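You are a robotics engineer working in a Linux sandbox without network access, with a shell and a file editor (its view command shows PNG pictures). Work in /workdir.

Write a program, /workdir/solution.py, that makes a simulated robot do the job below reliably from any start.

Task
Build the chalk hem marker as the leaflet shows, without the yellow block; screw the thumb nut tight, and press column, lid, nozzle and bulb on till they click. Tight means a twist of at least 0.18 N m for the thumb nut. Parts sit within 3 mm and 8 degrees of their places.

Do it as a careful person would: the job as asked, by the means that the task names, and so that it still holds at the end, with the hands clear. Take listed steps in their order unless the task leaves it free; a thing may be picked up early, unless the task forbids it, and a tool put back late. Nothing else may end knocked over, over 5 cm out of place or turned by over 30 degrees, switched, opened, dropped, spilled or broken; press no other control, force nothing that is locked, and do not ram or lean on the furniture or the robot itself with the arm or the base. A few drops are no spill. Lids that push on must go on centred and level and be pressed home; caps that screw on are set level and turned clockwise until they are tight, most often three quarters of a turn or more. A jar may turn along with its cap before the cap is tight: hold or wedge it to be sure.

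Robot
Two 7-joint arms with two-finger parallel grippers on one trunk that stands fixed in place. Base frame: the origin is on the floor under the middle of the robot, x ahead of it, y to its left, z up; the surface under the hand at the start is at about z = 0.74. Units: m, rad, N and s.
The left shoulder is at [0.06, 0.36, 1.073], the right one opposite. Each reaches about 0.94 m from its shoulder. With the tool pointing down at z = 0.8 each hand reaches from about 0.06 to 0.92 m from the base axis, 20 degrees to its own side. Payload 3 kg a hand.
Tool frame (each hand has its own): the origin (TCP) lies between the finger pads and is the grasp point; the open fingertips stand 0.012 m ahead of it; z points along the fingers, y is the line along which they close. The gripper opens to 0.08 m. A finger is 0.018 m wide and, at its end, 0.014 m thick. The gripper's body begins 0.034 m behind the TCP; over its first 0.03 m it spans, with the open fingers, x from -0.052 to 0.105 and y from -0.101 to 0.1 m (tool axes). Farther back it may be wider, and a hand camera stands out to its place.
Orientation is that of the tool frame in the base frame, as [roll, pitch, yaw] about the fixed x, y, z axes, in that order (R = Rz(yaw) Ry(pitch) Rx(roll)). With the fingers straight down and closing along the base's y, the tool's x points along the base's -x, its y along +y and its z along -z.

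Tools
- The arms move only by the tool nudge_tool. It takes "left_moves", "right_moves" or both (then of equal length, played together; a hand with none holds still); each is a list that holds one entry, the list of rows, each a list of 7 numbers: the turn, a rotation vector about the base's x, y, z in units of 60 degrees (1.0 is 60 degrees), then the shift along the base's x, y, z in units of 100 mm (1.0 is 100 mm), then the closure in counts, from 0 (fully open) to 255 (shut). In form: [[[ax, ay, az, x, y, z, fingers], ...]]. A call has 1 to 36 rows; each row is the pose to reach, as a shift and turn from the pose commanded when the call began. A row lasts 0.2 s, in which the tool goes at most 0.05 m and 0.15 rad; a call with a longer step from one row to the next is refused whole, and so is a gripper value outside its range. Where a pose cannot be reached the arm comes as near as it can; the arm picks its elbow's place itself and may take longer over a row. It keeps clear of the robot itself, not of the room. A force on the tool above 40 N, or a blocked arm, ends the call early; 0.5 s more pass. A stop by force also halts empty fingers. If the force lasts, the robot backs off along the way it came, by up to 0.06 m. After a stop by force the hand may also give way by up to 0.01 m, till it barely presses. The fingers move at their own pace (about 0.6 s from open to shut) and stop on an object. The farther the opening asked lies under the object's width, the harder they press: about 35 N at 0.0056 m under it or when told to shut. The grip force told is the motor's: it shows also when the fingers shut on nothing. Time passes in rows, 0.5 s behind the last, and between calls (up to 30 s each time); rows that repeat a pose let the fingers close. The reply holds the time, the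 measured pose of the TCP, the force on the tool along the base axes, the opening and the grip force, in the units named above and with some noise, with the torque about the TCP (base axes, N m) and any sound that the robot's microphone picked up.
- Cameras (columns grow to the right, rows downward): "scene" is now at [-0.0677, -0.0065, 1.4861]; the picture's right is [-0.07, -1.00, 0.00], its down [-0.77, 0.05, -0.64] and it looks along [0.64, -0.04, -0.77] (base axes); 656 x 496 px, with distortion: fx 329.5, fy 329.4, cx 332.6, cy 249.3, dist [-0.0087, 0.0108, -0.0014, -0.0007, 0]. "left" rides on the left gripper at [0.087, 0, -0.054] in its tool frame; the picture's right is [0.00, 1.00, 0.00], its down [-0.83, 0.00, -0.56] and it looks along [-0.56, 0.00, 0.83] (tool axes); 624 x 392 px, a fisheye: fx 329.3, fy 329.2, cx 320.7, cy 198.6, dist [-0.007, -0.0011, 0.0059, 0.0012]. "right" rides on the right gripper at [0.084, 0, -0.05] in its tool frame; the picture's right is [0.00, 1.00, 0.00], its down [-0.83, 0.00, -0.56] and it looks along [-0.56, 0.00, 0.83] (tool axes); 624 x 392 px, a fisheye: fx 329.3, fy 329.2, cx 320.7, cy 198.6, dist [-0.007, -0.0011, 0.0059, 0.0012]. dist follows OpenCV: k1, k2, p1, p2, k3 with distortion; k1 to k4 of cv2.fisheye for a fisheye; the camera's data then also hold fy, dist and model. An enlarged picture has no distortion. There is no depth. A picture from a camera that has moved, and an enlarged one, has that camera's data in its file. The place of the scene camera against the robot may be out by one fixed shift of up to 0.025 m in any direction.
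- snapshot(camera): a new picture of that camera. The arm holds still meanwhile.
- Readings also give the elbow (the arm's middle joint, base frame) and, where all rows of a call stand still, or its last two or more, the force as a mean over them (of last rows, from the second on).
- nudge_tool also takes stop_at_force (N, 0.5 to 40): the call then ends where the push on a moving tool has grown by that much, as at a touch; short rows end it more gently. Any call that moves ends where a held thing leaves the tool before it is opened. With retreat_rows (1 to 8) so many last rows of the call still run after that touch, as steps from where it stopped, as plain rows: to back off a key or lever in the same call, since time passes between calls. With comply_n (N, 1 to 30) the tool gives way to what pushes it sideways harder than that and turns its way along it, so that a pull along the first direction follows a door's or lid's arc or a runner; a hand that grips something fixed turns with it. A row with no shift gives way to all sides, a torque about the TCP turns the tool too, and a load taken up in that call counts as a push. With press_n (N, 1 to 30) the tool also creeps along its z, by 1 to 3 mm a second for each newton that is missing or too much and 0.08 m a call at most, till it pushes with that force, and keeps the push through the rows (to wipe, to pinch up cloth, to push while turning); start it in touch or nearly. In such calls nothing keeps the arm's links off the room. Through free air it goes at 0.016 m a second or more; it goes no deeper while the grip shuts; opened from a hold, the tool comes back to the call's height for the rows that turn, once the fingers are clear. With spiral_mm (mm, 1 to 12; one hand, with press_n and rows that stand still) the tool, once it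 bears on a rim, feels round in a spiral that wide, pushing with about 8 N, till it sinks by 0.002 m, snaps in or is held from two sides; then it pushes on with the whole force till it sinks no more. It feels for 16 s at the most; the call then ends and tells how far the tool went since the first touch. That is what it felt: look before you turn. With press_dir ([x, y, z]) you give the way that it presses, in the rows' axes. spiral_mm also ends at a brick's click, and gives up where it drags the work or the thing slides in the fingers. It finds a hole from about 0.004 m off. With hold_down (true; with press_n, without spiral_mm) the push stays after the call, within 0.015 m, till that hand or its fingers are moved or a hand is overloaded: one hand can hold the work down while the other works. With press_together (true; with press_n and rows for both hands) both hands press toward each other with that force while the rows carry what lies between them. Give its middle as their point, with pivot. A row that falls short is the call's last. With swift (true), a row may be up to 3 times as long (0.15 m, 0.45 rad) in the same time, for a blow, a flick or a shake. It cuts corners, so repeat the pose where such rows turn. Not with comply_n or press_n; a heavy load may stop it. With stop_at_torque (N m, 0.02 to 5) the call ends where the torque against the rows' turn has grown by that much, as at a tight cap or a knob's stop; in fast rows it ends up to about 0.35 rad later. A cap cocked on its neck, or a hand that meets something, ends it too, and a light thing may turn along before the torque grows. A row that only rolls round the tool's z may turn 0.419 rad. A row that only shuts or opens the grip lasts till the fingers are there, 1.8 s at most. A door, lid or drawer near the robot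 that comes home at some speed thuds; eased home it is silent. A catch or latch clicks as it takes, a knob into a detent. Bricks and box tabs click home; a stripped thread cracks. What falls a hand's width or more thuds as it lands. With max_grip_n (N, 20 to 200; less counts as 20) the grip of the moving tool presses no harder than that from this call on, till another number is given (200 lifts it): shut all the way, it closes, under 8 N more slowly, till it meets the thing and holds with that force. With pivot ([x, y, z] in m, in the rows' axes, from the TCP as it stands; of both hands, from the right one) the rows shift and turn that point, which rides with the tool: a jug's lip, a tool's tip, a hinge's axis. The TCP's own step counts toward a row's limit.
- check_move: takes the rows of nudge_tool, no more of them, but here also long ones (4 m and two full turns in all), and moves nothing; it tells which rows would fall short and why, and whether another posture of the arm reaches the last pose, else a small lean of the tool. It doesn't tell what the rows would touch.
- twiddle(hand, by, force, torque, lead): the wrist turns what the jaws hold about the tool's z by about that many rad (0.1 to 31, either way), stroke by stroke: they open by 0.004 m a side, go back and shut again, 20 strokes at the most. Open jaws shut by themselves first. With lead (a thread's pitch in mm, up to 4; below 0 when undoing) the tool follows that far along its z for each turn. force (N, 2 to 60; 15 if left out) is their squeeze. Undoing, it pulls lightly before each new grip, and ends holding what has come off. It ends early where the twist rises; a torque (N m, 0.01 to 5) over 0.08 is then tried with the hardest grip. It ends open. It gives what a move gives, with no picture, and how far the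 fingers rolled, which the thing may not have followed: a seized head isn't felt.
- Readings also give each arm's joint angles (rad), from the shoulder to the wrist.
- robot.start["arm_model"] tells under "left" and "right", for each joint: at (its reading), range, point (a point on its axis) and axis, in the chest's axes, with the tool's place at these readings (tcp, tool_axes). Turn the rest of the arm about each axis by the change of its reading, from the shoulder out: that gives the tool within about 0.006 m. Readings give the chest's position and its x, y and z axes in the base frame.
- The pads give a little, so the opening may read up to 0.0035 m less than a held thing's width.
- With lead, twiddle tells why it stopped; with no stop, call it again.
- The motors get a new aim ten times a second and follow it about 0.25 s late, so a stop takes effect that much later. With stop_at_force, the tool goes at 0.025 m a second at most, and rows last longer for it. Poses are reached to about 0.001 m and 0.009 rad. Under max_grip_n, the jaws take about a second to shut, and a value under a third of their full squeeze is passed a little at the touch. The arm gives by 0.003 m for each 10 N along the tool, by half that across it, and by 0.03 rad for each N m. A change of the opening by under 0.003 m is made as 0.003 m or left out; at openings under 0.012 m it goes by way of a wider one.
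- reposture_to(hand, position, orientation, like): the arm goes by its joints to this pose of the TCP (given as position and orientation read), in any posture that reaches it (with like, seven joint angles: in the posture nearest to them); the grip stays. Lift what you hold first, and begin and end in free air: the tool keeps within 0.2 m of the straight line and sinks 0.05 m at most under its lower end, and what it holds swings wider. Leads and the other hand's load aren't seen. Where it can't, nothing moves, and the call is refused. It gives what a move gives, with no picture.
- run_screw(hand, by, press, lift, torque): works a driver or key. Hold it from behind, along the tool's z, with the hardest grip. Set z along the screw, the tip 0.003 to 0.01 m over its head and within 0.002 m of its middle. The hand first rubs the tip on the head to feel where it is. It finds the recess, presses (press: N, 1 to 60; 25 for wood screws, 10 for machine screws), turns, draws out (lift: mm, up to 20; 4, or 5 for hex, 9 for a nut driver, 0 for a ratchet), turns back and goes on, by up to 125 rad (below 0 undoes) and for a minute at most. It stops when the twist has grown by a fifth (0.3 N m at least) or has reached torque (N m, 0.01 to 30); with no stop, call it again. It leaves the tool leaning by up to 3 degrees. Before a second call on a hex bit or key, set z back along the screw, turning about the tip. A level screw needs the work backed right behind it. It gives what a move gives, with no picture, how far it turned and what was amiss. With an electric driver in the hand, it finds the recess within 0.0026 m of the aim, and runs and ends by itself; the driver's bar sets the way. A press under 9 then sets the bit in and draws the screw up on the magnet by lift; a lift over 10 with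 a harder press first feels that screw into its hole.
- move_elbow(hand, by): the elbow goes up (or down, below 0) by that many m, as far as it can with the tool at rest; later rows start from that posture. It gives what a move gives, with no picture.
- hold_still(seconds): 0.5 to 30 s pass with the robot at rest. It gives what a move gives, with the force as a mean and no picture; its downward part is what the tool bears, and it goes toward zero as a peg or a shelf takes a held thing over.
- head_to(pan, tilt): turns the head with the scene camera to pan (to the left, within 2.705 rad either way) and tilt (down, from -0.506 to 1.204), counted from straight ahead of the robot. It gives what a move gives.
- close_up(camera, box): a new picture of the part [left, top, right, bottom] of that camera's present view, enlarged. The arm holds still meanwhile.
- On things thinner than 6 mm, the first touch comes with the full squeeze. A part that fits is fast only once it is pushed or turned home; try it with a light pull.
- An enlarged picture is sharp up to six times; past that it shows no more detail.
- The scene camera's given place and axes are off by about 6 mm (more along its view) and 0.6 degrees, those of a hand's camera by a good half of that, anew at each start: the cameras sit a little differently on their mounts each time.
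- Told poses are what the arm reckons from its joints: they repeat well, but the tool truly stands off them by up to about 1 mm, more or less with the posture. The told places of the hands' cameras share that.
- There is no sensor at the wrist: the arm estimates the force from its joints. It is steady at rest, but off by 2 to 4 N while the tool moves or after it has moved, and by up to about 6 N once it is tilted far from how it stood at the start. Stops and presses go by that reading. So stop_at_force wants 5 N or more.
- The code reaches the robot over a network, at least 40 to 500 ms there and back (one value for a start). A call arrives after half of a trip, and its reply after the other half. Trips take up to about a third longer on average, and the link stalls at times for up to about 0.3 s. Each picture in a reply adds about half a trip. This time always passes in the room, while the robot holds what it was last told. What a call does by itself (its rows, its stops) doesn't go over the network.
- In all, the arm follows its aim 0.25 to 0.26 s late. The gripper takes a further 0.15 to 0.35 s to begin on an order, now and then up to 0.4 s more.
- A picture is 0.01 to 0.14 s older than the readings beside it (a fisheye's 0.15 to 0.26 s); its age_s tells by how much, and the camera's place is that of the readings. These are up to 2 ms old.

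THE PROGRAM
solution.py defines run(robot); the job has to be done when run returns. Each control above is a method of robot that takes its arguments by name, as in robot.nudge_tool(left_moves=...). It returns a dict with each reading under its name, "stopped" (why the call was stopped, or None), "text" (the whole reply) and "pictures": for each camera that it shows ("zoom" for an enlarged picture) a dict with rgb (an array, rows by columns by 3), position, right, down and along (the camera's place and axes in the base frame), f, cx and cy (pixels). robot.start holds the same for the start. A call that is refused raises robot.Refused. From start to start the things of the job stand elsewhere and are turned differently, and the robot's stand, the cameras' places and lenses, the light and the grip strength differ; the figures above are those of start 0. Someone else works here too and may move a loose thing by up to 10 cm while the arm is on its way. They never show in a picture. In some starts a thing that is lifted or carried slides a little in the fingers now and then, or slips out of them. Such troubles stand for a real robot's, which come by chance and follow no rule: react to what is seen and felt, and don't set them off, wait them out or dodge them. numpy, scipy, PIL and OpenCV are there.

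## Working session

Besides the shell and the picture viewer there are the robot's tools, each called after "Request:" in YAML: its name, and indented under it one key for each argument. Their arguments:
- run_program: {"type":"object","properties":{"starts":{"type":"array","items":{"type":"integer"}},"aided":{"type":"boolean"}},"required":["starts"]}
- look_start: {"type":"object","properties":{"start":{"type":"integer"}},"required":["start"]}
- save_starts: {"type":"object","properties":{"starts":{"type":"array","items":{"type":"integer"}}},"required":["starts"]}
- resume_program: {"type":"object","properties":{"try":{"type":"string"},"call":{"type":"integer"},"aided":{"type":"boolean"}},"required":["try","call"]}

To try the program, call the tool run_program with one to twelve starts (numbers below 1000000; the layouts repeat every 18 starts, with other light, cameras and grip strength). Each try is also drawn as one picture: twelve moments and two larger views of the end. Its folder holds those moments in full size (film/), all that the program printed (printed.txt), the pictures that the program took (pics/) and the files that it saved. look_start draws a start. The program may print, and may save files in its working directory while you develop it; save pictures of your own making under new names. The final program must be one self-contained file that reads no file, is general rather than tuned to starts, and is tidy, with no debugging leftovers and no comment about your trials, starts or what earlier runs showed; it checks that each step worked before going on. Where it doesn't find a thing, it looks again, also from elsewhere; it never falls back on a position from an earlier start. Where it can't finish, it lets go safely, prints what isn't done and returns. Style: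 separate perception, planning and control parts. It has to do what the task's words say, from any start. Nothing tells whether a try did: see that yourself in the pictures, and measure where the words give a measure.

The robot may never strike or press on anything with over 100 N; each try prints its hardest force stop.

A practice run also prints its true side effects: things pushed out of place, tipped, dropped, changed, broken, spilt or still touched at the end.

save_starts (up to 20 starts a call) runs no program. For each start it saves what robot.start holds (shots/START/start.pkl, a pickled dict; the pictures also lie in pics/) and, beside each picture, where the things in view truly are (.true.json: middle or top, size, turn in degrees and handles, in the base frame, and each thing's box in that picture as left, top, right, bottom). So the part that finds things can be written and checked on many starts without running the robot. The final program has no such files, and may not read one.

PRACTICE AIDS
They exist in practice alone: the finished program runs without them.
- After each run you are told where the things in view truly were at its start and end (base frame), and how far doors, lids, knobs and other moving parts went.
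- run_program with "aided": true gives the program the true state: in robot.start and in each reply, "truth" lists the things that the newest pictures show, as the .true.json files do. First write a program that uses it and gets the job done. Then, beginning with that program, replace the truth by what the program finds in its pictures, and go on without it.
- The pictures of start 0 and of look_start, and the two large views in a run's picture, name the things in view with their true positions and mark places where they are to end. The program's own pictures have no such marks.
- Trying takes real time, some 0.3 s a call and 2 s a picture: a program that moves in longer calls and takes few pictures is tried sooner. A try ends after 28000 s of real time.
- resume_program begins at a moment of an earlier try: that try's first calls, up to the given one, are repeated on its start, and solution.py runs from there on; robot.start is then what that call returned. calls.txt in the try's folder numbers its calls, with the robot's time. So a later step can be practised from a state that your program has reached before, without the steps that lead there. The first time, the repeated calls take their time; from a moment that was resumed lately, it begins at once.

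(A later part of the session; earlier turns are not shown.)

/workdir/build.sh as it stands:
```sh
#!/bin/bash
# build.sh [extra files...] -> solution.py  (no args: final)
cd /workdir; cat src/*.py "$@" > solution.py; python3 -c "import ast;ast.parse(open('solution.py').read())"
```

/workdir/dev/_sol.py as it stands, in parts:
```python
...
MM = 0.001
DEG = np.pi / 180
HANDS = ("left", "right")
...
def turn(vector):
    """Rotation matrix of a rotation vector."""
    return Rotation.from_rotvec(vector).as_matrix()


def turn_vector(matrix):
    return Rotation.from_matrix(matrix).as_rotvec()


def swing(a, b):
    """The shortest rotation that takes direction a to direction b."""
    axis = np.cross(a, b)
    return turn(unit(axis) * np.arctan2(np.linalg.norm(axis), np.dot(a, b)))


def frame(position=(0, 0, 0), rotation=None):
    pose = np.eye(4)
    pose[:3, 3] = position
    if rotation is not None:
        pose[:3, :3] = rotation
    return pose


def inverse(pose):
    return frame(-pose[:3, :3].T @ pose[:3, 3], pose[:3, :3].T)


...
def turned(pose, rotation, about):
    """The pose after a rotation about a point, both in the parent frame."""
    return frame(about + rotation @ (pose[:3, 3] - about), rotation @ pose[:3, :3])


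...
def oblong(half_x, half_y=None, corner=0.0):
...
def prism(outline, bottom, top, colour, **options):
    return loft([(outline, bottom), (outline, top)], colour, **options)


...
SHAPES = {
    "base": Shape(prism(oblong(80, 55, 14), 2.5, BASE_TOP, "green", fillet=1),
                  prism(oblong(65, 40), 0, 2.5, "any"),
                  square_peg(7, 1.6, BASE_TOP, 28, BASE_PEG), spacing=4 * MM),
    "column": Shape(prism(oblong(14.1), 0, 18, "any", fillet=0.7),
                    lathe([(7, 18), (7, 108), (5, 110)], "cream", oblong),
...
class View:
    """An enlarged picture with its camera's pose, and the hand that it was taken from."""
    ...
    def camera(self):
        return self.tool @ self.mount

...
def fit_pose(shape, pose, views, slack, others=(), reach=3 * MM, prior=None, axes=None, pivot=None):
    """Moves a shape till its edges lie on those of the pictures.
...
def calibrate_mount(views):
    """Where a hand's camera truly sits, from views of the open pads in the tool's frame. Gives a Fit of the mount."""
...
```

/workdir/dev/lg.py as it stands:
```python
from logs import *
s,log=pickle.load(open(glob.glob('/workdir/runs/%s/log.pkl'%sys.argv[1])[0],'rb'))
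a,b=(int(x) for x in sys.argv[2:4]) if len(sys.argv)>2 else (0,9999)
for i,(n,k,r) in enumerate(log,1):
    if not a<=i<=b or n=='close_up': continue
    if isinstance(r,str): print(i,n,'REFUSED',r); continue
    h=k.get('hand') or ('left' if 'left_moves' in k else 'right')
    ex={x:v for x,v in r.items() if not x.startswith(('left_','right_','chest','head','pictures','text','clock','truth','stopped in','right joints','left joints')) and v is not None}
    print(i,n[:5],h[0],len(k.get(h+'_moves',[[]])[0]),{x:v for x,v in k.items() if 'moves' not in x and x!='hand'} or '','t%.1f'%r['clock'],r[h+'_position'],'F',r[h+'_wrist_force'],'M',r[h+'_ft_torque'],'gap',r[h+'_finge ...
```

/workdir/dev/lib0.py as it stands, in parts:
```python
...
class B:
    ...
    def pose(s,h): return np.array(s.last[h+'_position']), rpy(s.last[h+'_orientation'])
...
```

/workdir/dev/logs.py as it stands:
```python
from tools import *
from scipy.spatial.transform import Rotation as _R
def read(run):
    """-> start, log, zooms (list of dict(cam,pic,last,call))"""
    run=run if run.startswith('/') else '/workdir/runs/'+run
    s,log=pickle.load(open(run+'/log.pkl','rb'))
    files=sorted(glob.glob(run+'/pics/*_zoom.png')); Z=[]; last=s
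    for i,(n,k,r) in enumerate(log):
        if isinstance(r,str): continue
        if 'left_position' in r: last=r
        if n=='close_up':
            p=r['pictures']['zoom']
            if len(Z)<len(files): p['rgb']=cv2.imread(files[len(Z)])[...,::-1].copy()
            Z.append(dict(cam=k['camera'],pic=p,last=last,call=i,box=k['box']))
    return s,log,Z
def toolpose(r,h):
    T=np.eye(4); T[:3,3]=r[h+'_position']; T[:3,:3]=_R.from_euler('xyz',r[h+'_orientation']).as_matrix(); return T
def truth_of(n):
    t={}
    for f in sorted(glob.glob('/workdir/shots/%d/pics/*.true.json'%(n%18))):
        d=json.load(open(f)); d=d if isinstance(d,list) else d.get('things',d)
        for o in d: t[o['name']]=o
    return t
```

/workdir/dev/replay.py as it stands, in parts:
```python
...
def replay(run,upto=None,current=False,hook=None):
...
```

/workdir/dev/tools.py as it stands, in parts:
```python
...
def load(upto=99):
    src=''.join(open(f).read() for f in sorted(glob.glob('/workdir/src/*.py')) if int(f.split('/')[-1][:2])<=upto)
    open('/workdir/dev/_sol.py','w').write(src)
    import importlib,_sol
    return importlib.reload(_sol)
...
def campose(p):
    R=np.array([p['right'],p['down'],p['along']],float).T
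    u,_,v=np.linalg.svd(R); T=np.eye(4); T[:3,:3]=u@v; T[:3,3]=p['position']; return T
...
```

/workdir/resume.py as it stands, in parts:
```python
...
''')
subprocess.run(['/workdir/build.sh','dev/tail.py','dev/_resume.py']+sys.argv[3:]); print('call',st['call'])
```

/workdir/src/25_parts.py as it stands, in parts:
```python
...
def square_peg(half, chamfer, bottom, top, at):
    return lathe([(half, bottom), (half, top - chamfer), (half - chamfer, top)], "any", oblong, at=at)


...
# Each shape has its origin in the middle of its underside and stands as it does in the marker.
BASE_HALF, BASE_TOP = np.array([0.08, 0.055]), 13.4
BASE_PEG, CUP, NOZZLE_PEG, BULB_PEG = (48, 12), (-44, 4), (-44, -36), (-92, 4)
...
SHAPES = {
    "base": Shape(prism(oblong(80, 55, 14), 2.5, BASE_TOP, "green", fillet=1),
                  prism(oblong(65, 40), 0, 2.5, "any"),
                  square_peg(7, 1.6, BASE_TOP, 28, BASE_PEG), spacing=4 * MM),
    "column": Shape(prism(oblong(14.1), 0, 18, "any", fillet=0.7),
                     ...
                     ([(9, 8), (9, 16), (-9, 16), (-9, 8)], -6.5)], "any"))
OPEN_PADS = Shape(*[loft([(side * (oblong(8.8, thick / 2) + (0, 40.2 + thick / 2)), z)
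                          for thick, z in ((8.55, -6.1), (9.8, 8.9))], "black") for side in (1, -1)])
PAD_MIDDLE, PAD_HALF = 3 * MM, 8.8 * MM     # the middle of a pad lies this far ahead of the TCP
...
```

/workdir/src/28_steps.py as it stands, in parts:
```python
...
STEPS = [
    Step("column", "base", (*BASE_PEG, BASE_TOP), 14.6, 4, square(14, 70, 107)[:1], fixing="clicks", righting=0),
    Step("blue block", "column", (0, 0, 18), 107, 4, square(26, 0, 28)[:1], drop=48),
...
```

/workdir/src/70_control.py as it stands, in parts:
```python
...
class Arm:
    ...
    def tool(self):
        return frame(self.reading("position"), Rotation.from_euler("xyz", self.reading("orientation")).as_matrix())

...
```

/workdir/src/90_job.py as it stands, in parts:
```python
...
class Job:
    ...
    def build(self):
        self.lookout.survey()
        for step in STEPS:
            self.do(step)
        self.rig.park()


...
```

```bash
cd /workdir/dev; cat pm.py; echo ------; cat t5.py; echo ------; cat t9.py; echo -----; cat parts.py; ls *.pkl; cat x_gather.py
```

```text
from tools import *
S=load(30)
from _sol import *
def block(h):
    def f(p): return Shape(square_tube(p['o'],p['h'],h,p['i'],p['f']),spacing=.02)
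    return f
def lid(p): return Shape(lathe([(p['r'],0),(p['r'],p['h']-p['c1']),(p['r']-p['c'],p['h']),(p['i2'],p['h']),(p['i'],p['h']-p['c2']),(p['i'],p['l']),(14,p['l']),(14,0)],'black',hollow=True),spacing=.02)
def jar(p): return Shape(lathe([(p['r']-p['bc'],0),(p['r'],p['bz']),(p['r'],p['b0']),(p['r'],p['b1']),(p['r'],p['s']),(p['n'],p['s']),(p['n'],p['h']-p['c1']),(p['n']-p['c'],p['h']),(p['i'],p['h']),(p['i'],p['l']),(p['i2'],p['l']),(p['i2'],p['l']-.5)],['white','white','blue']+['white']*7+['blue']),spacing=.02)
def sieve(p): return Shape(lathe([(p['r']-p['bc'],0),(p['r'],p['bz']),(p['r'],p['h']),(p['i'],p['h']),(p['i'],p['l'])],'brass'),spacing=.02)
def rbox(w,l,z0,z1,f):
    A=np.array([10,35,62,90])*DEG; sec=[(f*(1-np.sin(a)),f*(1-np.cos(a))) for a in A]
    return loft([(oblong(w-d,l-d,f-d),z0+e) for d,e in sec]+[(oblong(w-d,l-d,f-d),z1-e) for d,e in sec[::-1]],'brass')
def pipe(p): return Shape(rbox(p['w'],p['l'],p['z'],p['h'],p['f']),*[lathe([(p['t'],0),(p['r'],p['c']),(p['r'],p['z'])],'brass',at=(0,s*p['d'])) for s in (1,-1)],spacing=.02)
def nut(p): return Shape(loft([(resampled(disc(p['r'],12),3),0),(resampled(disc(p['r'],12),3),p['h']),(disc(p['i'],36),p['h']),(disc(p['i'],36),0)],'brass',hollow=True),spacing=.02)
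def nozzle(p):
    fan=np.array([[p['f0'],-p['w']],[-p['f0'],-p['w']],[-p['f1'],-p['l']+p['e']],[-p['f1'],-p['l']],[p['f1'],-p['l']],[p['f1'],-p['l']+p['e']]])
    sq=resampled(oblong(p['w']),6); c=lambda r: np.roll(disc(r,24),-3,0); so=resampled(oblong(p['s']),6)
    return Shape(loft([(so,10),(so,0),(sq,0),(sq,p['h']),(c(p['i2']),p['h']),(c(p['i']),p['h']-1),(c(p['i']),p['h']-9)],'cream',fillet=p['bf']),prism(fan,p['z0'],p['z1'],'cream',fillet=p['fil']),spacing=.02)
BZ=[14,18,23,28,33,38,43,47,51,54]
def bulb(p): return Shape(lathe([(p['n'],0),(p['n'],p['nh']),(p['n']-1,p['nh']+.01)]+[(p['r%d'%i],z) for i,z in enumerate(BZ)]+[(3,p['h'])],['black','black']+['red']*(len(BZ)+1)),spacing=.02)
def peg(w,w2,c,z0,z1,at): return lathe([(w,z0),(w,z1-c),(w2,z1)],'any',oblong,at=at)
PL=[(-14,20),(-30,27),(-101,20),(-106,15),(-106,-12),(-56,-48),(-30,-48),(-14,-14)]
def carriage(p):
    pl=np.array([[p['x%d'%i],p['y%d'%i]] for i in range(8)])
    return Shape(square_tube(p['o'],p['h'],'green',p['i'],p['f']),
      prism(pl,0,p['t'],'green',fillet=p['pf']),
      lathe([(p['co'],p['t']),(p['co'],p['ch']),(p['ci'],p['ch']),(p['ci'],p['t'])],'green',at=(p['cx'],p['cy']),hollow=True,fillet=p['cf']),
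      peg(p['w'],p['w2'],p['pc'],p['t'],p['ph'],(p['nx'],p['ny'])),
      lathe([(p['br'],p['t']),(p['br'],p['bh']-p['bc']),(p['br2'],p['bh'])],'brass',at=(p['bx'],p['by'])),spacing=.02)
def column(p): return Shape(prism(oblong(p['fo']),0,p['fh'],'any',fillet=p['ff']),lathe([(p['w'],p['fh']),(p['w'],p['s']),(p['w2'],p['t'])],'cream',oblong),lathe([(p['r'],p['t']),(p['r'],p['h']-p['c']),(p['r2'],p['h'])],'any'),spacing=.02)
M={
'lid':(lid,dict(r=17.2,h=15,c=1,c1=1,i2=4.15,i=3.35,c2=1,l=8)),
'jar':(jar,dict(r=16,bc=1,bz=1.4,b0=12.7,b1=27,s=34,n=13.5,h=42,c=1,c1=1.5,i=10.7,l=26,i2=9.7)),
'sieve':(sieve,dict(r=9.9,h=13,i=8.75,l=10.3,bc=.8,bz=1)),
'pipe':(pipe,dict(w=6,l=27,z=8,h=20,f=2,t=1.8,r=2.9,c=2,d=20)),
'nut':(nut,dict(r=15,h=11,i=3.3)),
'blue block':(block('blue'),dict(o=13,h=28,i=7.45,f=.6)),
'red block':(block('red'),dict(o=13,h=14,i=7.45,f=.6)),
'sleeve':(block('black'),dict(o=12,h=22,i=7.45,f=.6)),
'nozzle':(nozzle,dict(w=9,h=49,f0=4.7,f1=12,l=36,e=3,z0=0.1,z1=6,i2=4.1,i=3.3,fil=1,s=4.3,bf=.5)),
'bulb':(bulb,dict(n=8.8,nh=12,h=55.9,**{'r%d'%i:r for i,r in enumerate([9.5,12.45,15.6,17.8,18.85,18.9,18.1,16.45,13.5,9.15])})),
'carriage':(carriage,dict(o=14,h=30,i=7.4,f=.8,t=5,pf=1,co=19.3,ch=15,ci=17,cf=.5,cx=-44,cy=4,w=4,w2=2.8,pc=1.3,ph=15,nx=-44,ny=-36,br=3.8,br2=2.8,bc=2,bh=15,bx=-92,by=4,
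   **{k+str(i):v for i,q in enumerate(PL) for k,v in zip('xy',q)})),
'column':(column,dict(fo=14,fh=18,ff=.8,w=7,s=108,w2=5,t=110,r=2.95,h=125,c=1,r2=2)),
}
------
from bundle2 import *
def pads(p):
    out=[]
    for s in (1,-1):
        sec=lambda a,b,w:s*np.array([[w,40+a],[w,40+b],[-w,40+b],[-w,40+a]])
        out.append(loft([(sec(p['a'],p['b'],p['w']),p['z0']),(sec(p['a'],p['b1'],p['w']),p['z1'])],'black'))
        out.append(loft([(sec(p['b']-1.2,p['c']+3,p['w']),p['z0']-4),(sec(p['b']-1.2,p['c']+2,p['w']),p['z0']-.01)],'white'))
    return Shape(*out,spacing=.02)
def pads(p):
    return Shape(*[loft([(s*np.array([[w,40+a],[w,40+b],[-w,40+b],[-w,40+a]]),z) for a,b,w,z in((p['a'],p['b'],p['w'],p['z0']),(p['a'],p['b1'],p['w'],p['z1']))],'black') for s in (1,-1)],spacing=.02)
def peg(w,c,z0,z1,at): return lathe([(w,z0),(w,z1-c),(w-c,z1)],'any',oblong,at=at)
def base(p): return Shape(prism(oblong(p["a"],p["b"],p["c"]),p["z"],p['h'],'green',fillet=p['f']),lathe([(p['w'],p['h']),(p['w'],p['ph']-p['pz']),(p['w2'],p['ph'])],'any',oblong,at=(p['x'],p['y'])),spacing=.02)
if __name__=='__main__':
    models=dict(base=(base,dict(a=80,b=55,c=14,h=14,f=1.3,w=7,w2=5.5,pz=1.7,ph=28,x=48,y=12,z=2.5)),pads=(pads,dict(a=.5,b=8.5,b1=8.5,w=8.8,z0=-6.3,z1=8.3)))
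    objs={'pads':dict(model='pads',T=np.eye(4),sig=[1e-4]*6)};views=[];mounts={}
    for run in sys.argv[1:]:
        s,log,Zs=read(run); n=int(run.split('start')[1]); o=truth_of(n)['hem marker base']
        objs[run]=dict(model='base',T=frame(np.r_[o['centre'][:2],.749],turn(o['yaw']*DEG*Z)))
        for h in HANDS:
            told=inverse(toolpose(s,h))@campose(s['pictures'][h]); zz=[z for z in Zs if z['cam']==h]
            g=np.median(zz[0]['pic']['rgb'][:150].reshape(-1,3),0)
            v=View(zz[1]['pic'],np.eye(4),told,g); sh=pads(models['pads'][1])
            fits=[fit_pose(sh,frame(told[:3,2]*d*MM),[v],[.006]*3+[.006]*3,reach=5*MM,prior=np.eye(4),pivot=told[:3,3]) for d in (-12,-6,0,6,12)]
            f=max(fits,key=lambda f:f.support); D=inverse(told)@inverse(f.pose)@told
            mounts[run,h]=np.r_[D[:3,3]*1e3,turn_vector(D[:3,:3])/DEG]; print(run,h,[round(q.support,2) for q in fits],mounts[run,h].round(2),told[:3,3].round(4))
            for k,z in enumerate(zz):
                views.append(dict(v=View(z['pic'],np.eye(4),np.eye(4),g),hand=(run,h),cam=told if k==1 else campose(z['pic']),objs=['pads' if k==1 else run],d=np.zeros(6),rigid=k==1))
    fx=[('base','a'),('base','b'),('base','ph')]
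    bundle(models,objs,views,mounts,[4,3,2,1.5],dsig=.001)
    sd=bundle(models,objs,views,mounts,[2,1.5,1,1,.7,.7,.5,.5,.5],fixed=fx)
    for h in mounts: print(h,mounts[h].round(2),sd[h].round(2))
    for n,o in objs.items(): print(n,(o['T'][:3,3]*1e3).round(1),angle_between(o['T'][:3,2],Z)/DEG)
    print(np.array([w['d'] for w in views]).std(0))
    sheet([overlay(S,w['v'],[(models[objs[n]['model']][0](models[objs[n]['model']][1]),objs[n]['T']) for n in w['objs']],2,count=300) for w in views[1::4]],'a.png',3,620)
------
import parts as PP
from bundle2 import *
from pm import M
from _sol import *
objs={};views=[];mounts={}
for run in sys.argv[1:]:
    w,out=PP.parts(run)
    for name in M:
        vs=[(h,v) for n,h,v in out if n==name]; sh=M[name][0](M[name][1]); T=w.poses[name]
        if name=='carriage':
            T=frame(np.r_[T[:2,3],.749],turn(heading(T)*Z)); T=fit_pose(Shape(square_tube(14,30,'green',fillet=.8)),T,[v for h,v in vs],[.005,.005,.001,.002,.002,.1],reach=.006).pose
        if name=='pipe': T=frame(np.r_[T[:2,3],.749],turn(heading(T)*Z))
        if name=='sieve' and '14' in run: continue
        fits=[fit_pose(sh,T@frame(rotation=turn(a*DEG*Z)),[v for h,v in vs],[.003]*3+([.05]*3 if name!='pipe' else [.001,.001,.05]),reach=.003) for a in ((0,10,20) if name=='nut' else (0,))]
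        objs[run,name]=dict(model=name,T=max(fits,key=lambda f:f.support).pose)
        if name=='pipe': objs[run,name]['sig']=[3,3,3,.01,.01,3]
        for h,v in vs:
            mounts[run,h]=np.zeros(6); views.append(dict(v=v,hand=(run,h),cam=v.camera,objs=[(run,name)],d=np.zeros(6)))
fx=[('lid','h'),('jar','h'),('nut','h'),('blue block','h'),('red block','h'),('sleeve','h'),('carriage','h'),('column','h'),('nozzle','h'),('pipe','l'),('carriage','x0'),('carriage','x7')]
fx=[('carriage',k) for k in 'x0 x7 cx cy nx ny bx by pf f cf'.split()]+[('column','h'),('nozzle','h'),('jar','h'),('sieve','h'),('pipe','h'),('pipe','d'),('bulb','h'),('nozzle','i'),('nozzle','i2'),('nozzle','e'),('column','ff')]
sd=bundle(M,objs,views,mounts,[1.5,1.2,1,.8,.6,.5,.4,.4,.3,.3],msig=(2,.3),vsig=(.3,.04),fixed=fx)
for h in mounts: print(h,mounts[h].round(2),sd[h].round(2))
print(np.array([w['d'] for w in views]).std(0))
print([(k[1][:4],round(float(o['T'][2,3])*1e3,1),round(angle_between(o['T'][:3,2],Z)/DEG,1)) for k,o in objs.items()])
if 0: print([(w['objs'][0][1][:3],round(float(list(w['sup'].values())[0]),2)) for w in views if w['sup']])
pickle.dump((({n:p for n,(f,p) in M.items()}),objs),open('b3.pkl','wb'))
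sel=[w for w in views if w['objs'][0][1] in ('sieve','jar','pipe','column')][:12]
sheet([overlay(S,w['v'],[(M[n[1]][0](M[n[1]][1]),objs[n]['T']) for n in w['objs']],1.5,count=300) for w in sel],'a.png',4,460)
-----
from logs import *
S=load(49)
from _sol import *
def parts(run):
    s,log,Zs=read(run); rec,board,poses=pickle.load(open('/workdir/runs/%s/parts.pkl'%run,'rb'))
    w=World(board); w.poses.update(poses); out=[]
    for name,h,i,tool,mount,grey,gap in rec:
        out.append((name,h,View(log[i][2]['pictures']['zoom'],tool,mount,grey,hand_bodies(tool,gap))))
    return w,out
if __name__=='__main__':
    w,out=parts(sys.argv[1]); ims=[];lab=[]
    for name,h,v in out:
        t=time.time(); s=locate(name,v,w); lab.append('%s %.2f'%(name,s.score if s else 0))
        print(lab[-1],s and ((s.middle-w.middle(name))*1e3).round(1),'%.1fs'%(time.time()-t),end=' | ')
        ims.append(overlay(S,v,[(SHAPES[name],s.pose if s else w.poses[name])],1,count=120))
    sheet(ims,'a.png',8,230,lab)
b1.pkl
b2.pkl
b3.pkl
scenes.pkl
worlds.pkl
NAMES={'hem marker base':'base','blue gauge block':'blue block','red gauge block':'red block','yellow gauge block':'yellow block','marker carriage':'carriage','top sleeve':'sleeve','chalk jar':'jar','chalk sieve':'sieve','feed pipe':'pipe','scale column':'column','thumb nut':'nut','jar lid':'lid','fan nozzle':'nozzle','puffer bulb':'bulb'}
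def truth_world(truth):
    t={o['name']:o for o in truth}
    b=t['hem marker work board']
    w=World(frame([*b['centre'][:2],BOARD_TOP],turn((b['yaw']+90)*DEG*Z)))
    for n,o in t.items():
        if n in NAMES:
            R=turn(o['yaw']*DEG*Z); sh=SHAPES[NAMES[n]]
            w.poses[NAMES[n]]=frame(o['centre']-R@sh.middle,R)
    o=t.get('hem marker leaflet')
    if o:
        R=turn((o['yaw']+90)*DEG*Z); w.poses['leaflet']=frame(np.r_[o['centre'][:2],0.74]-R@[0.096,0,0],R)
    return w
def go(arm,w,goal,cargo=None,without=()):
    rows=plan_route(arm.model,arm.joints,arm.aim,goal,Obstacles(w,without),arm.gap,cargo)
    if rows is None: print("NO ROUTE",arm.joints,arm.aim.round(3).tolist(),goal.round(3).tolist()); return
    r=arm.follow(rows,settle=5)
    e=arm.tool[:3,3]-goal[:3,3]
    if r['stopped'] or np.linalg.norm(e)>0.001: print('go',arm.hand,len(rows),r['stopped'],np.round(e*1e3,1),arm.joints)
def run(robot):
    link=Link(robot); arms={h:Arm(link,h) for h in HANDS}
    w=truth_world(robot.start['truth'])
    park={h:frame((0.36,s*0.48,1.08),DOWN) for h,s in zip(HANDS,(1,-1))}
    for h in HANDS: go(arms[h],w,park[h])
    scene=Camera(link,'scene',camera_pose(robot.start['pictures']['scene']))
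    scene.picture(np.eye(4),carry(w.board,[[x,y,z] for x,z in ((-.25,0),(.5,.28)) for y in (-.5,.5)]))
    for x in (-.12,.12):
        for y in (.33,0,-.33):
            scene.picture(np.eye(4),carry(w.board,[[x+a,y+b,0] for a in (-.15,.15) for b in (-.17,.17)]),2)
    for h in HANDS:
        a=arms[h]; avoid=[]
        for k,(d,sl) in enumerate(((.3,34),(.2,20),(.2,50))):
            p=plan_view(a.model,a.camera.mount,a.tool,w.middle('base'),d,Obstacles(w),w.bodies(['base']),OPEN,avoid,sl*DEG)
            go(a,w,p); avoid.append(p[:3,:3]@a.camera.mount[:3,2])
            if k==1: a.picture(carry(a.tool,[[x,y,z] for x in (-.012,.012) for y in (-.056,.056) for z in (-.01,.014)]))
            a.picture(carry(w.poses['base'],SHAPES['base'].corners),14)
        go(a,w,park[h])
```

```bash
cd /workdir/dev; export OMP_NUM_THREADS=1 OPENBLAS_NUM_THREADS=1; sed -e "s/turn(o\['yaw'\]\*DEG\*Z)))/turn(o['yaw']*DEG*Z)),sig=[3,3,1e-3,1e-3,1e-3,3])/" -e "s/fx=\[('base','a'),('base','b'),('base','ph')\]/fx=[]/" -e "s/; print(run,h,\[round.*//" -e "s/dict(a=.5,b=8.5,b1=8.5,w=8.8,z0=-6.3,z1=8.3)/dict(a=.2,b=8.75,b1=10,w=8.8,z0=-6.1,z1=8.9)/" -e "s/^    sheet.*//" -e "s/^    for n,o in objs.items(): print.*//" t5.py > t5b.py; R=$(cd ../runs; ls -d 00[678]_*); A=$(echo $R | cut -d' ' -f1-9); B=$(echo $R | cut -d' ' -f10-18); (time python3 t5b.py $A > o1.txt 2>&1 & python3 t5b.py $B > o2.txt 2>&1; wait); cat o1.txt; head -3 o2.txt
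```

```text
base a=80.00 b=55.00 c=14.00 h=14.00 f=1.30 w=7.00 w2=5.50 pz=1.70 ph=28.00 x=48.00 y=12.00 z=2.50
pads a=0.20 b=8.75 b1=10.00 w=8.80 z0=-6.10 z1=8.90
base a=79.70 b=54.81 c=14.10 h=13.11 f=0.25 w=6.96 w2=5.52 pz=1.68 ph=27.96 x=47.93 y=11.91 z=2.89
pads a=0.05 b=8.58 b1=9.82 w=8.76 z0=-5.19? z1=9.81?
('006_start0', 'left') [-5.07 -0.49  2.7  -0.06  0.2  -0.07] [0.3  0.26 0.36 0.08 0.12 0.1 ]
('006_start0', 'right') [  0.04  -0.43 -12.21  -0.39   0.49  -0.05] [0.32 0.32 0.39 0.1  0.11 0.11]
('006_start3', 'left') [-1.57  2.26 -0.54 -0.05  0.09  0.29] [0.28 0.28 0.36 0.09 0.11 0.1 ]
('006_start3', 'right') [-2.33  0.27  2.54 -0.06 -0.1   0.04] [0.27 0.28 0.35 0.09 0.1  0.1 ]
('006_start7', 'left') [ 4.34  2.43 -7.19  0.07 -0.03  0.28] [0.32 0.29 0.39 0.09 0.12 0.11]
('006_start7', 'right') [-0.43 -2.12 -4.14  0.05 -0.1  -0.21] [0.31 0.28 0.37 0.08 0.11 0.11]
('007_start1', 'left') [-1.79 -0.23  8.12  0.1   0.2  -0.16] [0.27 0.25 0.34 0.07 0.1  0.1 ]
('007_start1', 'right') [-1.13 -0.51 -0.62 -0.13  0.17  0.2 ] [0.28 0.26 0.36 0.08 0.11 0.1 ]
('007_start10', 'left') [ 3.71 -0.16  0.1  -0.14 -0.47  0.03] [0.29 0.27 0.36 0.08 0.11 0.1 ]
('007_start10', 'right') [-1.37  2.04  1.89 -0.1   0.1   0.11] [0.28 0.25 0.36 0.08 0.11 0.1 ]
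('007_start2', 'left') [-3.09 -0.55 -1.86 -0.4   0.19 -0.28] [0.3  0.28 0.37 0.08 0.11 0.11]
('007_start2', 'right') [-0.63  1.84 -4.04 -0.15 -0.1  -0.12] [0.31 0.27 0.37 0.08 0.11 0.11]
('007_start4', 'left') [-0.02 -2.63  0.2  -0.04  0.15  0.22] [0.3  0.27 0.36 0.08 0.11 0.1 ]
('007_start4', 'right') [-2.2  -0.4  -1.28  0.18  0.13  0.36] [0.29 0.26 0.36 0.08 0.11 0.1 ]
('007_start5', 'left') [-2.51  3.28 -6.04 -0.14  0.14 -0.3 ] [0.29 0.27 0.38 0.08 0.11 0.1 ]
('007_start5', 'right') [ 1.45  1.95 -0.09 -0.15  0.22 -0.19] [0.28 0.26 0.36 0.08 0.11 0.1 ]
('007_start6', 'left') [0.19 0.58 2.9  0.14 0.34 0.04] [0.28 0.27 0.35 0.08 0.11 0.1 ]
('007_start6', 'right') [ 1.52 -0.86 -1.15  0.1   0.51 -0.39] [0.29 0.27 0.36 0.08 0.11 0.1 ]
[0.21447378 0.18191658 0.15364414 0.01581352 0.01679016 0.00535118]
base a=80.00 b=55.00 c=14.00 h=14.00 f=1.30 w=7.00 w2=5.50 pz=1.70 ph=28.00 x=48.00 y=12.00 z=2.50
pads a=0.20 b=8.75 b1=10.00 w=8.80 z0=-6.10 z1=8.90
base a=79.87 b=54.90 c=14.14 h=13.12 f=0.90 w=6.98 w2=5.53 pz=1.72 ph=27.93? x=47.97 y=11.97 z=2.58?
real	0m13.793s
user	0m13.217s
sys	0m0.378s
```

```bash
cd /workdir/dev; sed -n 3,4p o2.txt; cd ..; python3 - <<'E'
def sub(f,a,b):
    s=open(f).read(); assert a in s,(f,a); open(f,'w').write(s.replace(a,b))
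f='src/25_parts.py'
sub(f,'np.array([0.08, 0.055]), 13.4','np.array([0.08, 0.055]), 13.1')
sub(f,'prism(oblong(80, 55, 14), 2.5, BASE_TOP, "green", fillet=1)','prism(oblong(79.8, 54.85, 14.1), 2.7, BASE_TOP, "green", fillet=0.6)')
sub(f,'prism(oblong(65, 40), 0, 2.5, "any")','prism(oblong(65, 40), 0, 2.7, "any")')
sub(f,'square_peg(7, 1.6, BASE_TOP, 28, BASE_PEG)','square_peg(7, 1.55, BASE_TOP, 28, BASE_PEG)')
sub(f,'(0, 40.2 + thick / 2)','(0, 40.05 + thick / 2)')
sub(f,'((8.55, -6.1), (9.8, 8.9))','((8.53, -5.2), (9.77, 9.8))')
sub('src/28_steps.py','(*BASE_PEG, BASE_TOP), 14.6','(*BASE_PEG, 14), 14')
E
cd dev; export OMP_NUM_THREADS=1 OPENBLAS_NUM_THREADS=1; cat > t.py <<'E'
from replay import *
import subprocess; subprocess.run(['/workdir/build.sh'])
for run in ['010_start0','011_start1','011_start4','011_start12','011_start16']:
    m,fr=replay(run,21,True); j=fr['build']['self']; w=j.world
    print(run,(w.poses['base'][:3,3]*1e3).round(1),truth_of(int(run.split('start')[1]))['hem marker base']['centre'], (j.rig.arms['left'].camera.mount[:3,3]*1e3).round(1))
E
python3 t.py
```

```text
base a=79.87 b=54.90 c=14.14 h=13.12 f=0.90 w=6.98 w2=5.53 pz=1.72 ph=27.93? x=47.97 y=11.97 z=2.58?
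pads a=0.10 b=8.63 b1=9.89 w=8.75 z0=-5.53? z1=9.51?
diverged at 3 close_up nudge_toolTraceback (most recent call last):
  File "/workdir/dev/t.py", line 5, in <module>
    print(run,(w.poses['base'][:3,3]*1e3).round(1),truth_of(int(run.split('start')[1]))['hem marker base']['centre'], (j.rig.arms['left'].camera.mount[:3,3]*1e3).round(1))
               ~~~~~~~^^^^^^^^
KeyError: 'base'
```

```bash
cd /workdir/dev; export OMP_NUM_THREADS=1 OPENBLAS_NUM_THREADS=1; sed -i "s/'010_start0',//" t.py; python3 t.py
```

```text
left camera: support 0.62 [-1.1 -0.2  8.4]
right camera: support 0.73 [-1.  -0.8 -0.6]
011_start1 [681.3  55.3 748.2] [0.682, 0.056, 0.763] [ 82.9  -1.2 -46.6]
left camera: support 0.66 [ 0.  -2.8  0.1]
right camera: support 0.70 [-2.1 -0.7 -1.3]
011_start4 [583.  -49.7 748.2] [0.583, -0.05, 0.763] [ 89.    0.3 -52. ]
left camera: support 0.67 [-1.7 -0.1 -0.6]
right camera: support 0.63 [-2.3  1.1 11.9]
011_start12 [536.7 -35.7 747.6] [0.537, -0.036, 0.763] [ 86.3  -1.8 -54.1]
left camera: support 0.69 [ 2.3 -1.9  0.3]
right camera: support 0.68 [-2.7 -1.3  0.8]
011_start16 [728.9 -50.5 746.9] [0.729, -0.052, 0.763] [ 89.1   2.1 -52.6]
```

```bash
cd /workdir/dev; export OMP_NUM_THREADS=1 OPENBLAS_NUM_THREADS=1; cat > t.py <<'E'
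from logs import *
S=load(49)
from _sol import *
import os
res=[]
for run in sorted(os.path.basename(r) for r in glob.glob('/workdir/runs/00[678]_*')):
    s,log,Zs=read(run); n=int(run.split('start')[1]); o=truth_of(n)['hem marker base']
    T=frame(np.r_[o['centre'][:2],.749],turn(o['yaw']*DEG*Z)); line=run[4:]
    for h in HANDS:
        told=inverse(toolpose(s,h))@campose(s['pictures'][h]); zz=[z for z in Zs if z['cam']==h]
        g=np.median(zz[0]['pic']['rgb'][:150].reshape(-1,3),0)
        m=calibrate_mount([View(zz[1]['pic'],np.eye(4),told,g)]).pose
        for k in (0,2,3):
            v=View(zz[k]['pic'],campose(zz[k]['pic'])@inverse(told),m,g)
            a=fit_pose(SHAPES['base'],T,[v],[3*MM]*3+[.1*DEG,.1*DEG,2*DEG],reach=5*MM).pose
            b=fit_pose(SHAPES['base'],a,[v],[3*MM]*3+[.5*DEG,.5*DEG,2*DEG],reach=2*MM).pose
            c=turned(b,swing(b[:3,2],Z),v.tool[:3,3])
            res.append(np.r_[k,(a-T)[:3,3]*1e3,(c-T)[:3,3]*1e3,turn_vector(v.tool[:3,:3].T@swing(b[:3,2],Z)@v.tool[:3,:3])/DEG])
res=np.array(res); np.set_printoptions(precision=2,suppress=True,linewidth=200)
for k in (0,2,3): print(k,res[res[:,0]==k].mean(0)[1:],res[res[:,0]==k].std(0)[1:])
E
python3 t.py
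```

```text
0 [-0.09  0.07 -0.26 -0.29 -0.1  -0.46  0.04  0.08 -0.  ] [0.55 0.88 0.79 0.64 0.68 0.64 0.12 0.17 0.  ]
2 [-0.18  0.17 -0.5  -0.11  0.16 -0.51 -0.04  0.04 -0.01] [0.94 0.74 1.14 0.98 0.95 1.19 0.2  0.19 0.04]
3 [-0.1  -0.01  0.04 -0.11 -0.05 -0.   -0.01  0.02  0.01] [1.1  0.86 0.59 0.95 0.82 0.56 0.14 0.15 0.05]
```

```bash
cd /workdir/dev; export OMP_NUM_THREADS=1 OPENBLAS_NUM_THREADS=1; cat > t.py <<'E'
from replay import *
for run in ['011_start1','011_start4','011_start12','011_start16']:
    keep={}
    def hook(m):
        f=m.fit_pose
        def g(shape,pose,views,slack,*a,**k):
            r=f(shape,pose,views,slack,*a,**k)
            if shape is m.SHAPES['base'] and len(views)==2:
                print(' joint',(r.pose[:3,3]*1e3).round(1),'prior',(pose[:3,3]*1e3).round(1))
                for v in views:
                    q=f(shape,pose,[v],slack,*a,**k); print('  single',(q.pose[:3,3]*1e3).round(1),round(q.support,2),v.camera[:3,2].round(2),v.size,round(v.f))
            return r
        m.fit_pose=g
    m,fr=replay(run,21,True,hook)
E
python3 t.py | grep -v camera
```

```text
 joint [681.3  55.3 748.2] prior [681.6  55.9 748. ]
  single [681.3  54.4 748.3] 0.95 [ 0.56 -0.   -0.83] [624 624] 506
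  single [681.5  55.9 747.6] 0.83 [-0.1   0.56 -0.82] [624 624] 525
 joint [583.  -49.7 748.2] prior [583.3 -49.3 747.9]
  single [582.5 -50.  749.1] 0.95 [ 0.56  0.   -0.83] [624 624] 526
  single [583.1 -49.2 747. ] 0.8 [-0.1   0.55 -0.83] [624 624] 528
 joint [536.7 -35.7 747.6] prior [537.1 -35.7 748.2]
  single [536.6 -36.3 747.7] 0.94 [ 0.56  0.   -0.83] [624 624] 528
  single [536.6 -35.4 747.3] 0.84 [-0.1   0.55 -0.83] [624 624] 492
 joint [728.9 -50.5 746.9] prior [729.3 -50.6 748. ]
  single [728.2 -51.  748.1] 0.93 [ 0.56  0.   -0.83] [624 624] 528
  single [729.1 -50.5 747.1] 0.8 [-0.09  0.55 -0.83] [624 624] 523
```

```bash
cd /workdir/dev; python3 - <<'E'
from logs import *
s,log=pickle.load(open('/workdir/runs/011_start12/log.pkl','rb'))
for i in (173,174): print(log[i][1]['right_moves'][0][-1]); print(log[i][2]['text'][:1500])
E
```

```text
[1.04989, -0.45828, 0.7455, 0.2342, -3.83009, -1.07926, 147]
clock: 404.2
left_position: [0.4298, 0.5403, 1.0395]
left_orientation: [-3.142, -0.005, -3.138]
left_wrist_force: [-0.1, -0.7, 0.6]
left_mean force: [-0.05, -0.71, 0.48]
left_ft_torque: [0.08, -0.04, -0.09]
left_finger_gap: 0.0391
left_finger_force: 0.1
left_joint angles: [-0.426, -0.374, -0.024, 2.548, -0.014, 0.972, -0.44]
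left_elbow: [0.0239, 0.3462, 1.3969]
right_position: [0.5789, -0.4186, 0.803]
right_orientation: [-3.044, 0.587, -1.45]
right_wrist_force: [-1.7, 0.4, 0.0]
right_mean force: [-1.47, 0.2, -0.08]
right_ft_torque: [-0.14, 0.16, -0.11]
right_finger_gap: 0.0336
right_finger_force: 0.0
right_joint angles: [-0.422, 0.494, 0.182, 2.176, 0.756, 0.763, -2.548]
right_elbow: [0.268, -0.4371, 1.3128]
right joints allow a turn about the tool's z of: [4.712, -2.269]
chest position: [-0.0001, -0.0002, 1.0729]
chest axes: [[1.0, 0.0, 0.0], [0.0, 1.0, 0.0], [0.0, 0.0, 1.0]]
head pan, tilt: [-0.164, 0.937]
[0.0, 0.0, -0.0, 0.0, 0.0, 0.0, 147]
clock: 406.0
left_position: [0.4298, 0.5403, 1.0395]
left_orientation: [-3.142, -0.005, -3.138]
left_wrist_force: [0.0, -0.7, 0.5]
left_mean force: [-0.04, -0.72, 0.47]
left_ft_torque: [0.1, -0.03, -0.08]
left_finger_gap: 0.0391
left_finger_force: 0.0
left_joint angles: [-0.426, -0.374, -0.024, 2.548, -0.014, 0.972, -0.44]
left_elbow: [0.0239, 0.3462, 1.3969]
right_position: [0.5789, -0.4186, 0.803]
right_orientation: [-3.044, 0.587, -1.45]
right_wrist_force: [-1.5, 0.3, 0.0]
right_mean force: [-1.59, 0.32, -0.06]
right_ft_torque: [-0.15, 0.15, -0.1]
right_finger_gap: 0.0336
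right_finger_force: 0.0
right_joint angles: [-0.422, 0.494, 0.182, 2.176, 0.756, 0.764, -2.548]
right_elbow: [0.268, -0.4371, 1.3128]
right joints allow a turn about the tool's z of: [4.712, -2.269]
chest position: [-0.0001, -0.0002, 1.0729]
chest axes: [[1.0, 0.0, 0.0], [0.0, 1.0, 0.0], [0.0, 0.0, 1.0]]
head pan, tilt: [-0.164, 0.937]
```

```bash
cd /workdir/dev; export OMP_NUM_THREADS=1 OPENBLAS_NUM_THREADS=1; cat > t.py <<'E'
from replay import *
m,fr=replay('011_start12',None,False)
f=fr['travel']; a=f['arm']; np.set_printoptions(precision=4,suppress=True)
print(f['goal'],a.tool, np.linalg.norm(m.turn_vector(a.tool[:3,:3]@f['goal'][:3,:3].T)), m.turn_vector(a.tool[:3,:3]@f['goal'][:3,:3].T))
E
python3 t.py
```

```text
left camera: support 0.67 [-1.6  0.3 -1.7]
right camera: support 0.61 [-2.   1.5 10.8]
EXC Trouble('the right hand finds no way to where it is needed')
[[ 0.0973 -0.9945  0.0393  0.5801]
 [-0.8268 -0.0588  0.5594 -0.4174]
 [-0.554  -0.0869 -0.828   0.8128]
 [ 0.      0.      0.      1.    ]] [[ 0.1003 -0.9945  0.0303  0.579 ]
 [-0.8265 -0.0664  0.559  -0.4186]
 [-0.5539 -0.0811 -0.8286  0.803 ]
 [ 0.      0.      0.      1.    ]] 0.009531222051129268 [-0.0008  0.0058  0.0075]
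```

```bash
cd /workdir/dev; python3 lg.py 011_start12 169 174; python3 lg.py 011_start12 36 42;  python3 - <<'E'
from logs import *
s,log=pickle.load(open('/workdir/runs/011_start12/log.pkl','rb'))
for i in (169,170,171,36,37,38):
    k=log[i][1]; print(i+1,(k.get('right_moves') or k['left_moves'])[0][-1])
print([l for l in log[169][2]['text'].split('\n') if not l.startswith(('left_','right_'))])
E
```

```text
169 nudge r 9 {'stop_at_force': 8} t388.7 [0.5554, -0.0356, 0.8818] F [-0.7, -0.5, 4.6] M [-0.02, 0.29, 0.02] gap 0.0336 31.0  {'stopped': "stopped in row 9 (right hand): the force on the tool changed by as much as was asked; the commanded pose now lies on the row's line, as far along as the tool got"}
170 nudge r 8 {'press_n': 25, 'press_dir': [0, 0, -1]} t391.1 [0.5567, -0.0344, 0.8775] F [-3.9, -4.1, 23.2] M [-0.1, 0.35, 0.07] gap 0.0336 30.9  {'heard': 'snap'}
171 nudge r 2  t394.0 [0.5565, -0.0347, 0.8792] F [-1.5, 0.1, -0.3] M [-0.17, 0.32, 0.09] gap 0.0416 0.1  
172 nudge r 7  t396.1 [0.5555, -0.0355, 0.9103] F [0.0, -2.2, -0.5] M [0.21, 0.39, -0.08] gap 0.0416 0.0  
174 nudge r 23  t404.2 [0.5789, -0.4186, 0.803] F [-1.7, 0.4, 0.0] M [-0.14, 0.16, -0.11] gap 0.0336 0.0  
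36 nudge l 12 {'stop_at_force': 8} t72.5 [0.5509, -0.0844, 0.8696] F [0.4, -0.2, 0.9] M [-0.09, -0.16, 0.14] gap 0.0136 31.1  {'stopped': "stopped in row 11 (left hand): the force on the tool changed by as much as was asked; the commanded pose now lies on the row's line, as far along as the tool got"}
37 nudge l 8 {'press_n': 25, 'press_dir': [0, 0, -1]} t74.8 [0.5501, -0.085, 0.868] F [-7.6, 5.9, 25.5] M [0.03, -0.09, 0.09] gap 0.0136 31.3  {'heard': 'snap'}
38 nudge l 2  t77.5 [0.5496, -0.0847, 0.8681] F [0.5, -0.1, 0.6] M [-0.01, -0.23, 0.1] gap 0.0206 0.2  
39 nudge l 8  t79.9 [0.5502, -0.084, 0.9009] F [0.2, 0.0, -0.7] M [0.12, -0.12, 0.01] gap 0.0206 0.1  
41 nudge l 24  t88.2 [0.3871, 0.2082, 0.8225] F [0.3, -1.7, 0.9] M [0.4, -0.25, 0.28] gap 0.0416 0.0  
170 [0.0, 0.0, 0.0, 0.0, 0.0, 0.0, 255]
171 [0.0, 0.0, 0.0, 0.0, 0.0, 0.0, 123]
172 [0.0, 0.0, 0.0, 0.0, 0.0, 0.43249, 123]
37 [0.0, 0.0, 0.0, 0.0, 0.0, 0.0, 255]
38 [0.0, 0.0, 0.0, 0.0, 0.0, 0.0, 188]
39 [0.0, 0.0, -0.0, 0.0, 0.0, 0.45976, 188]
['clock: 391.1', "right joints allow a turn about the tool's z of: [2.793, -3.84]", 'chest position: [-0.0006, -0.0002, 1.0729]', 'chest axes: [[1.0, 0.0, 0.0005], [0.0, 1.0, 0.0], [-0.0005, 0.0, 1.0]]', 'head pan, tilt: [-0.164, 0.937]', 'heard: snap']
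```

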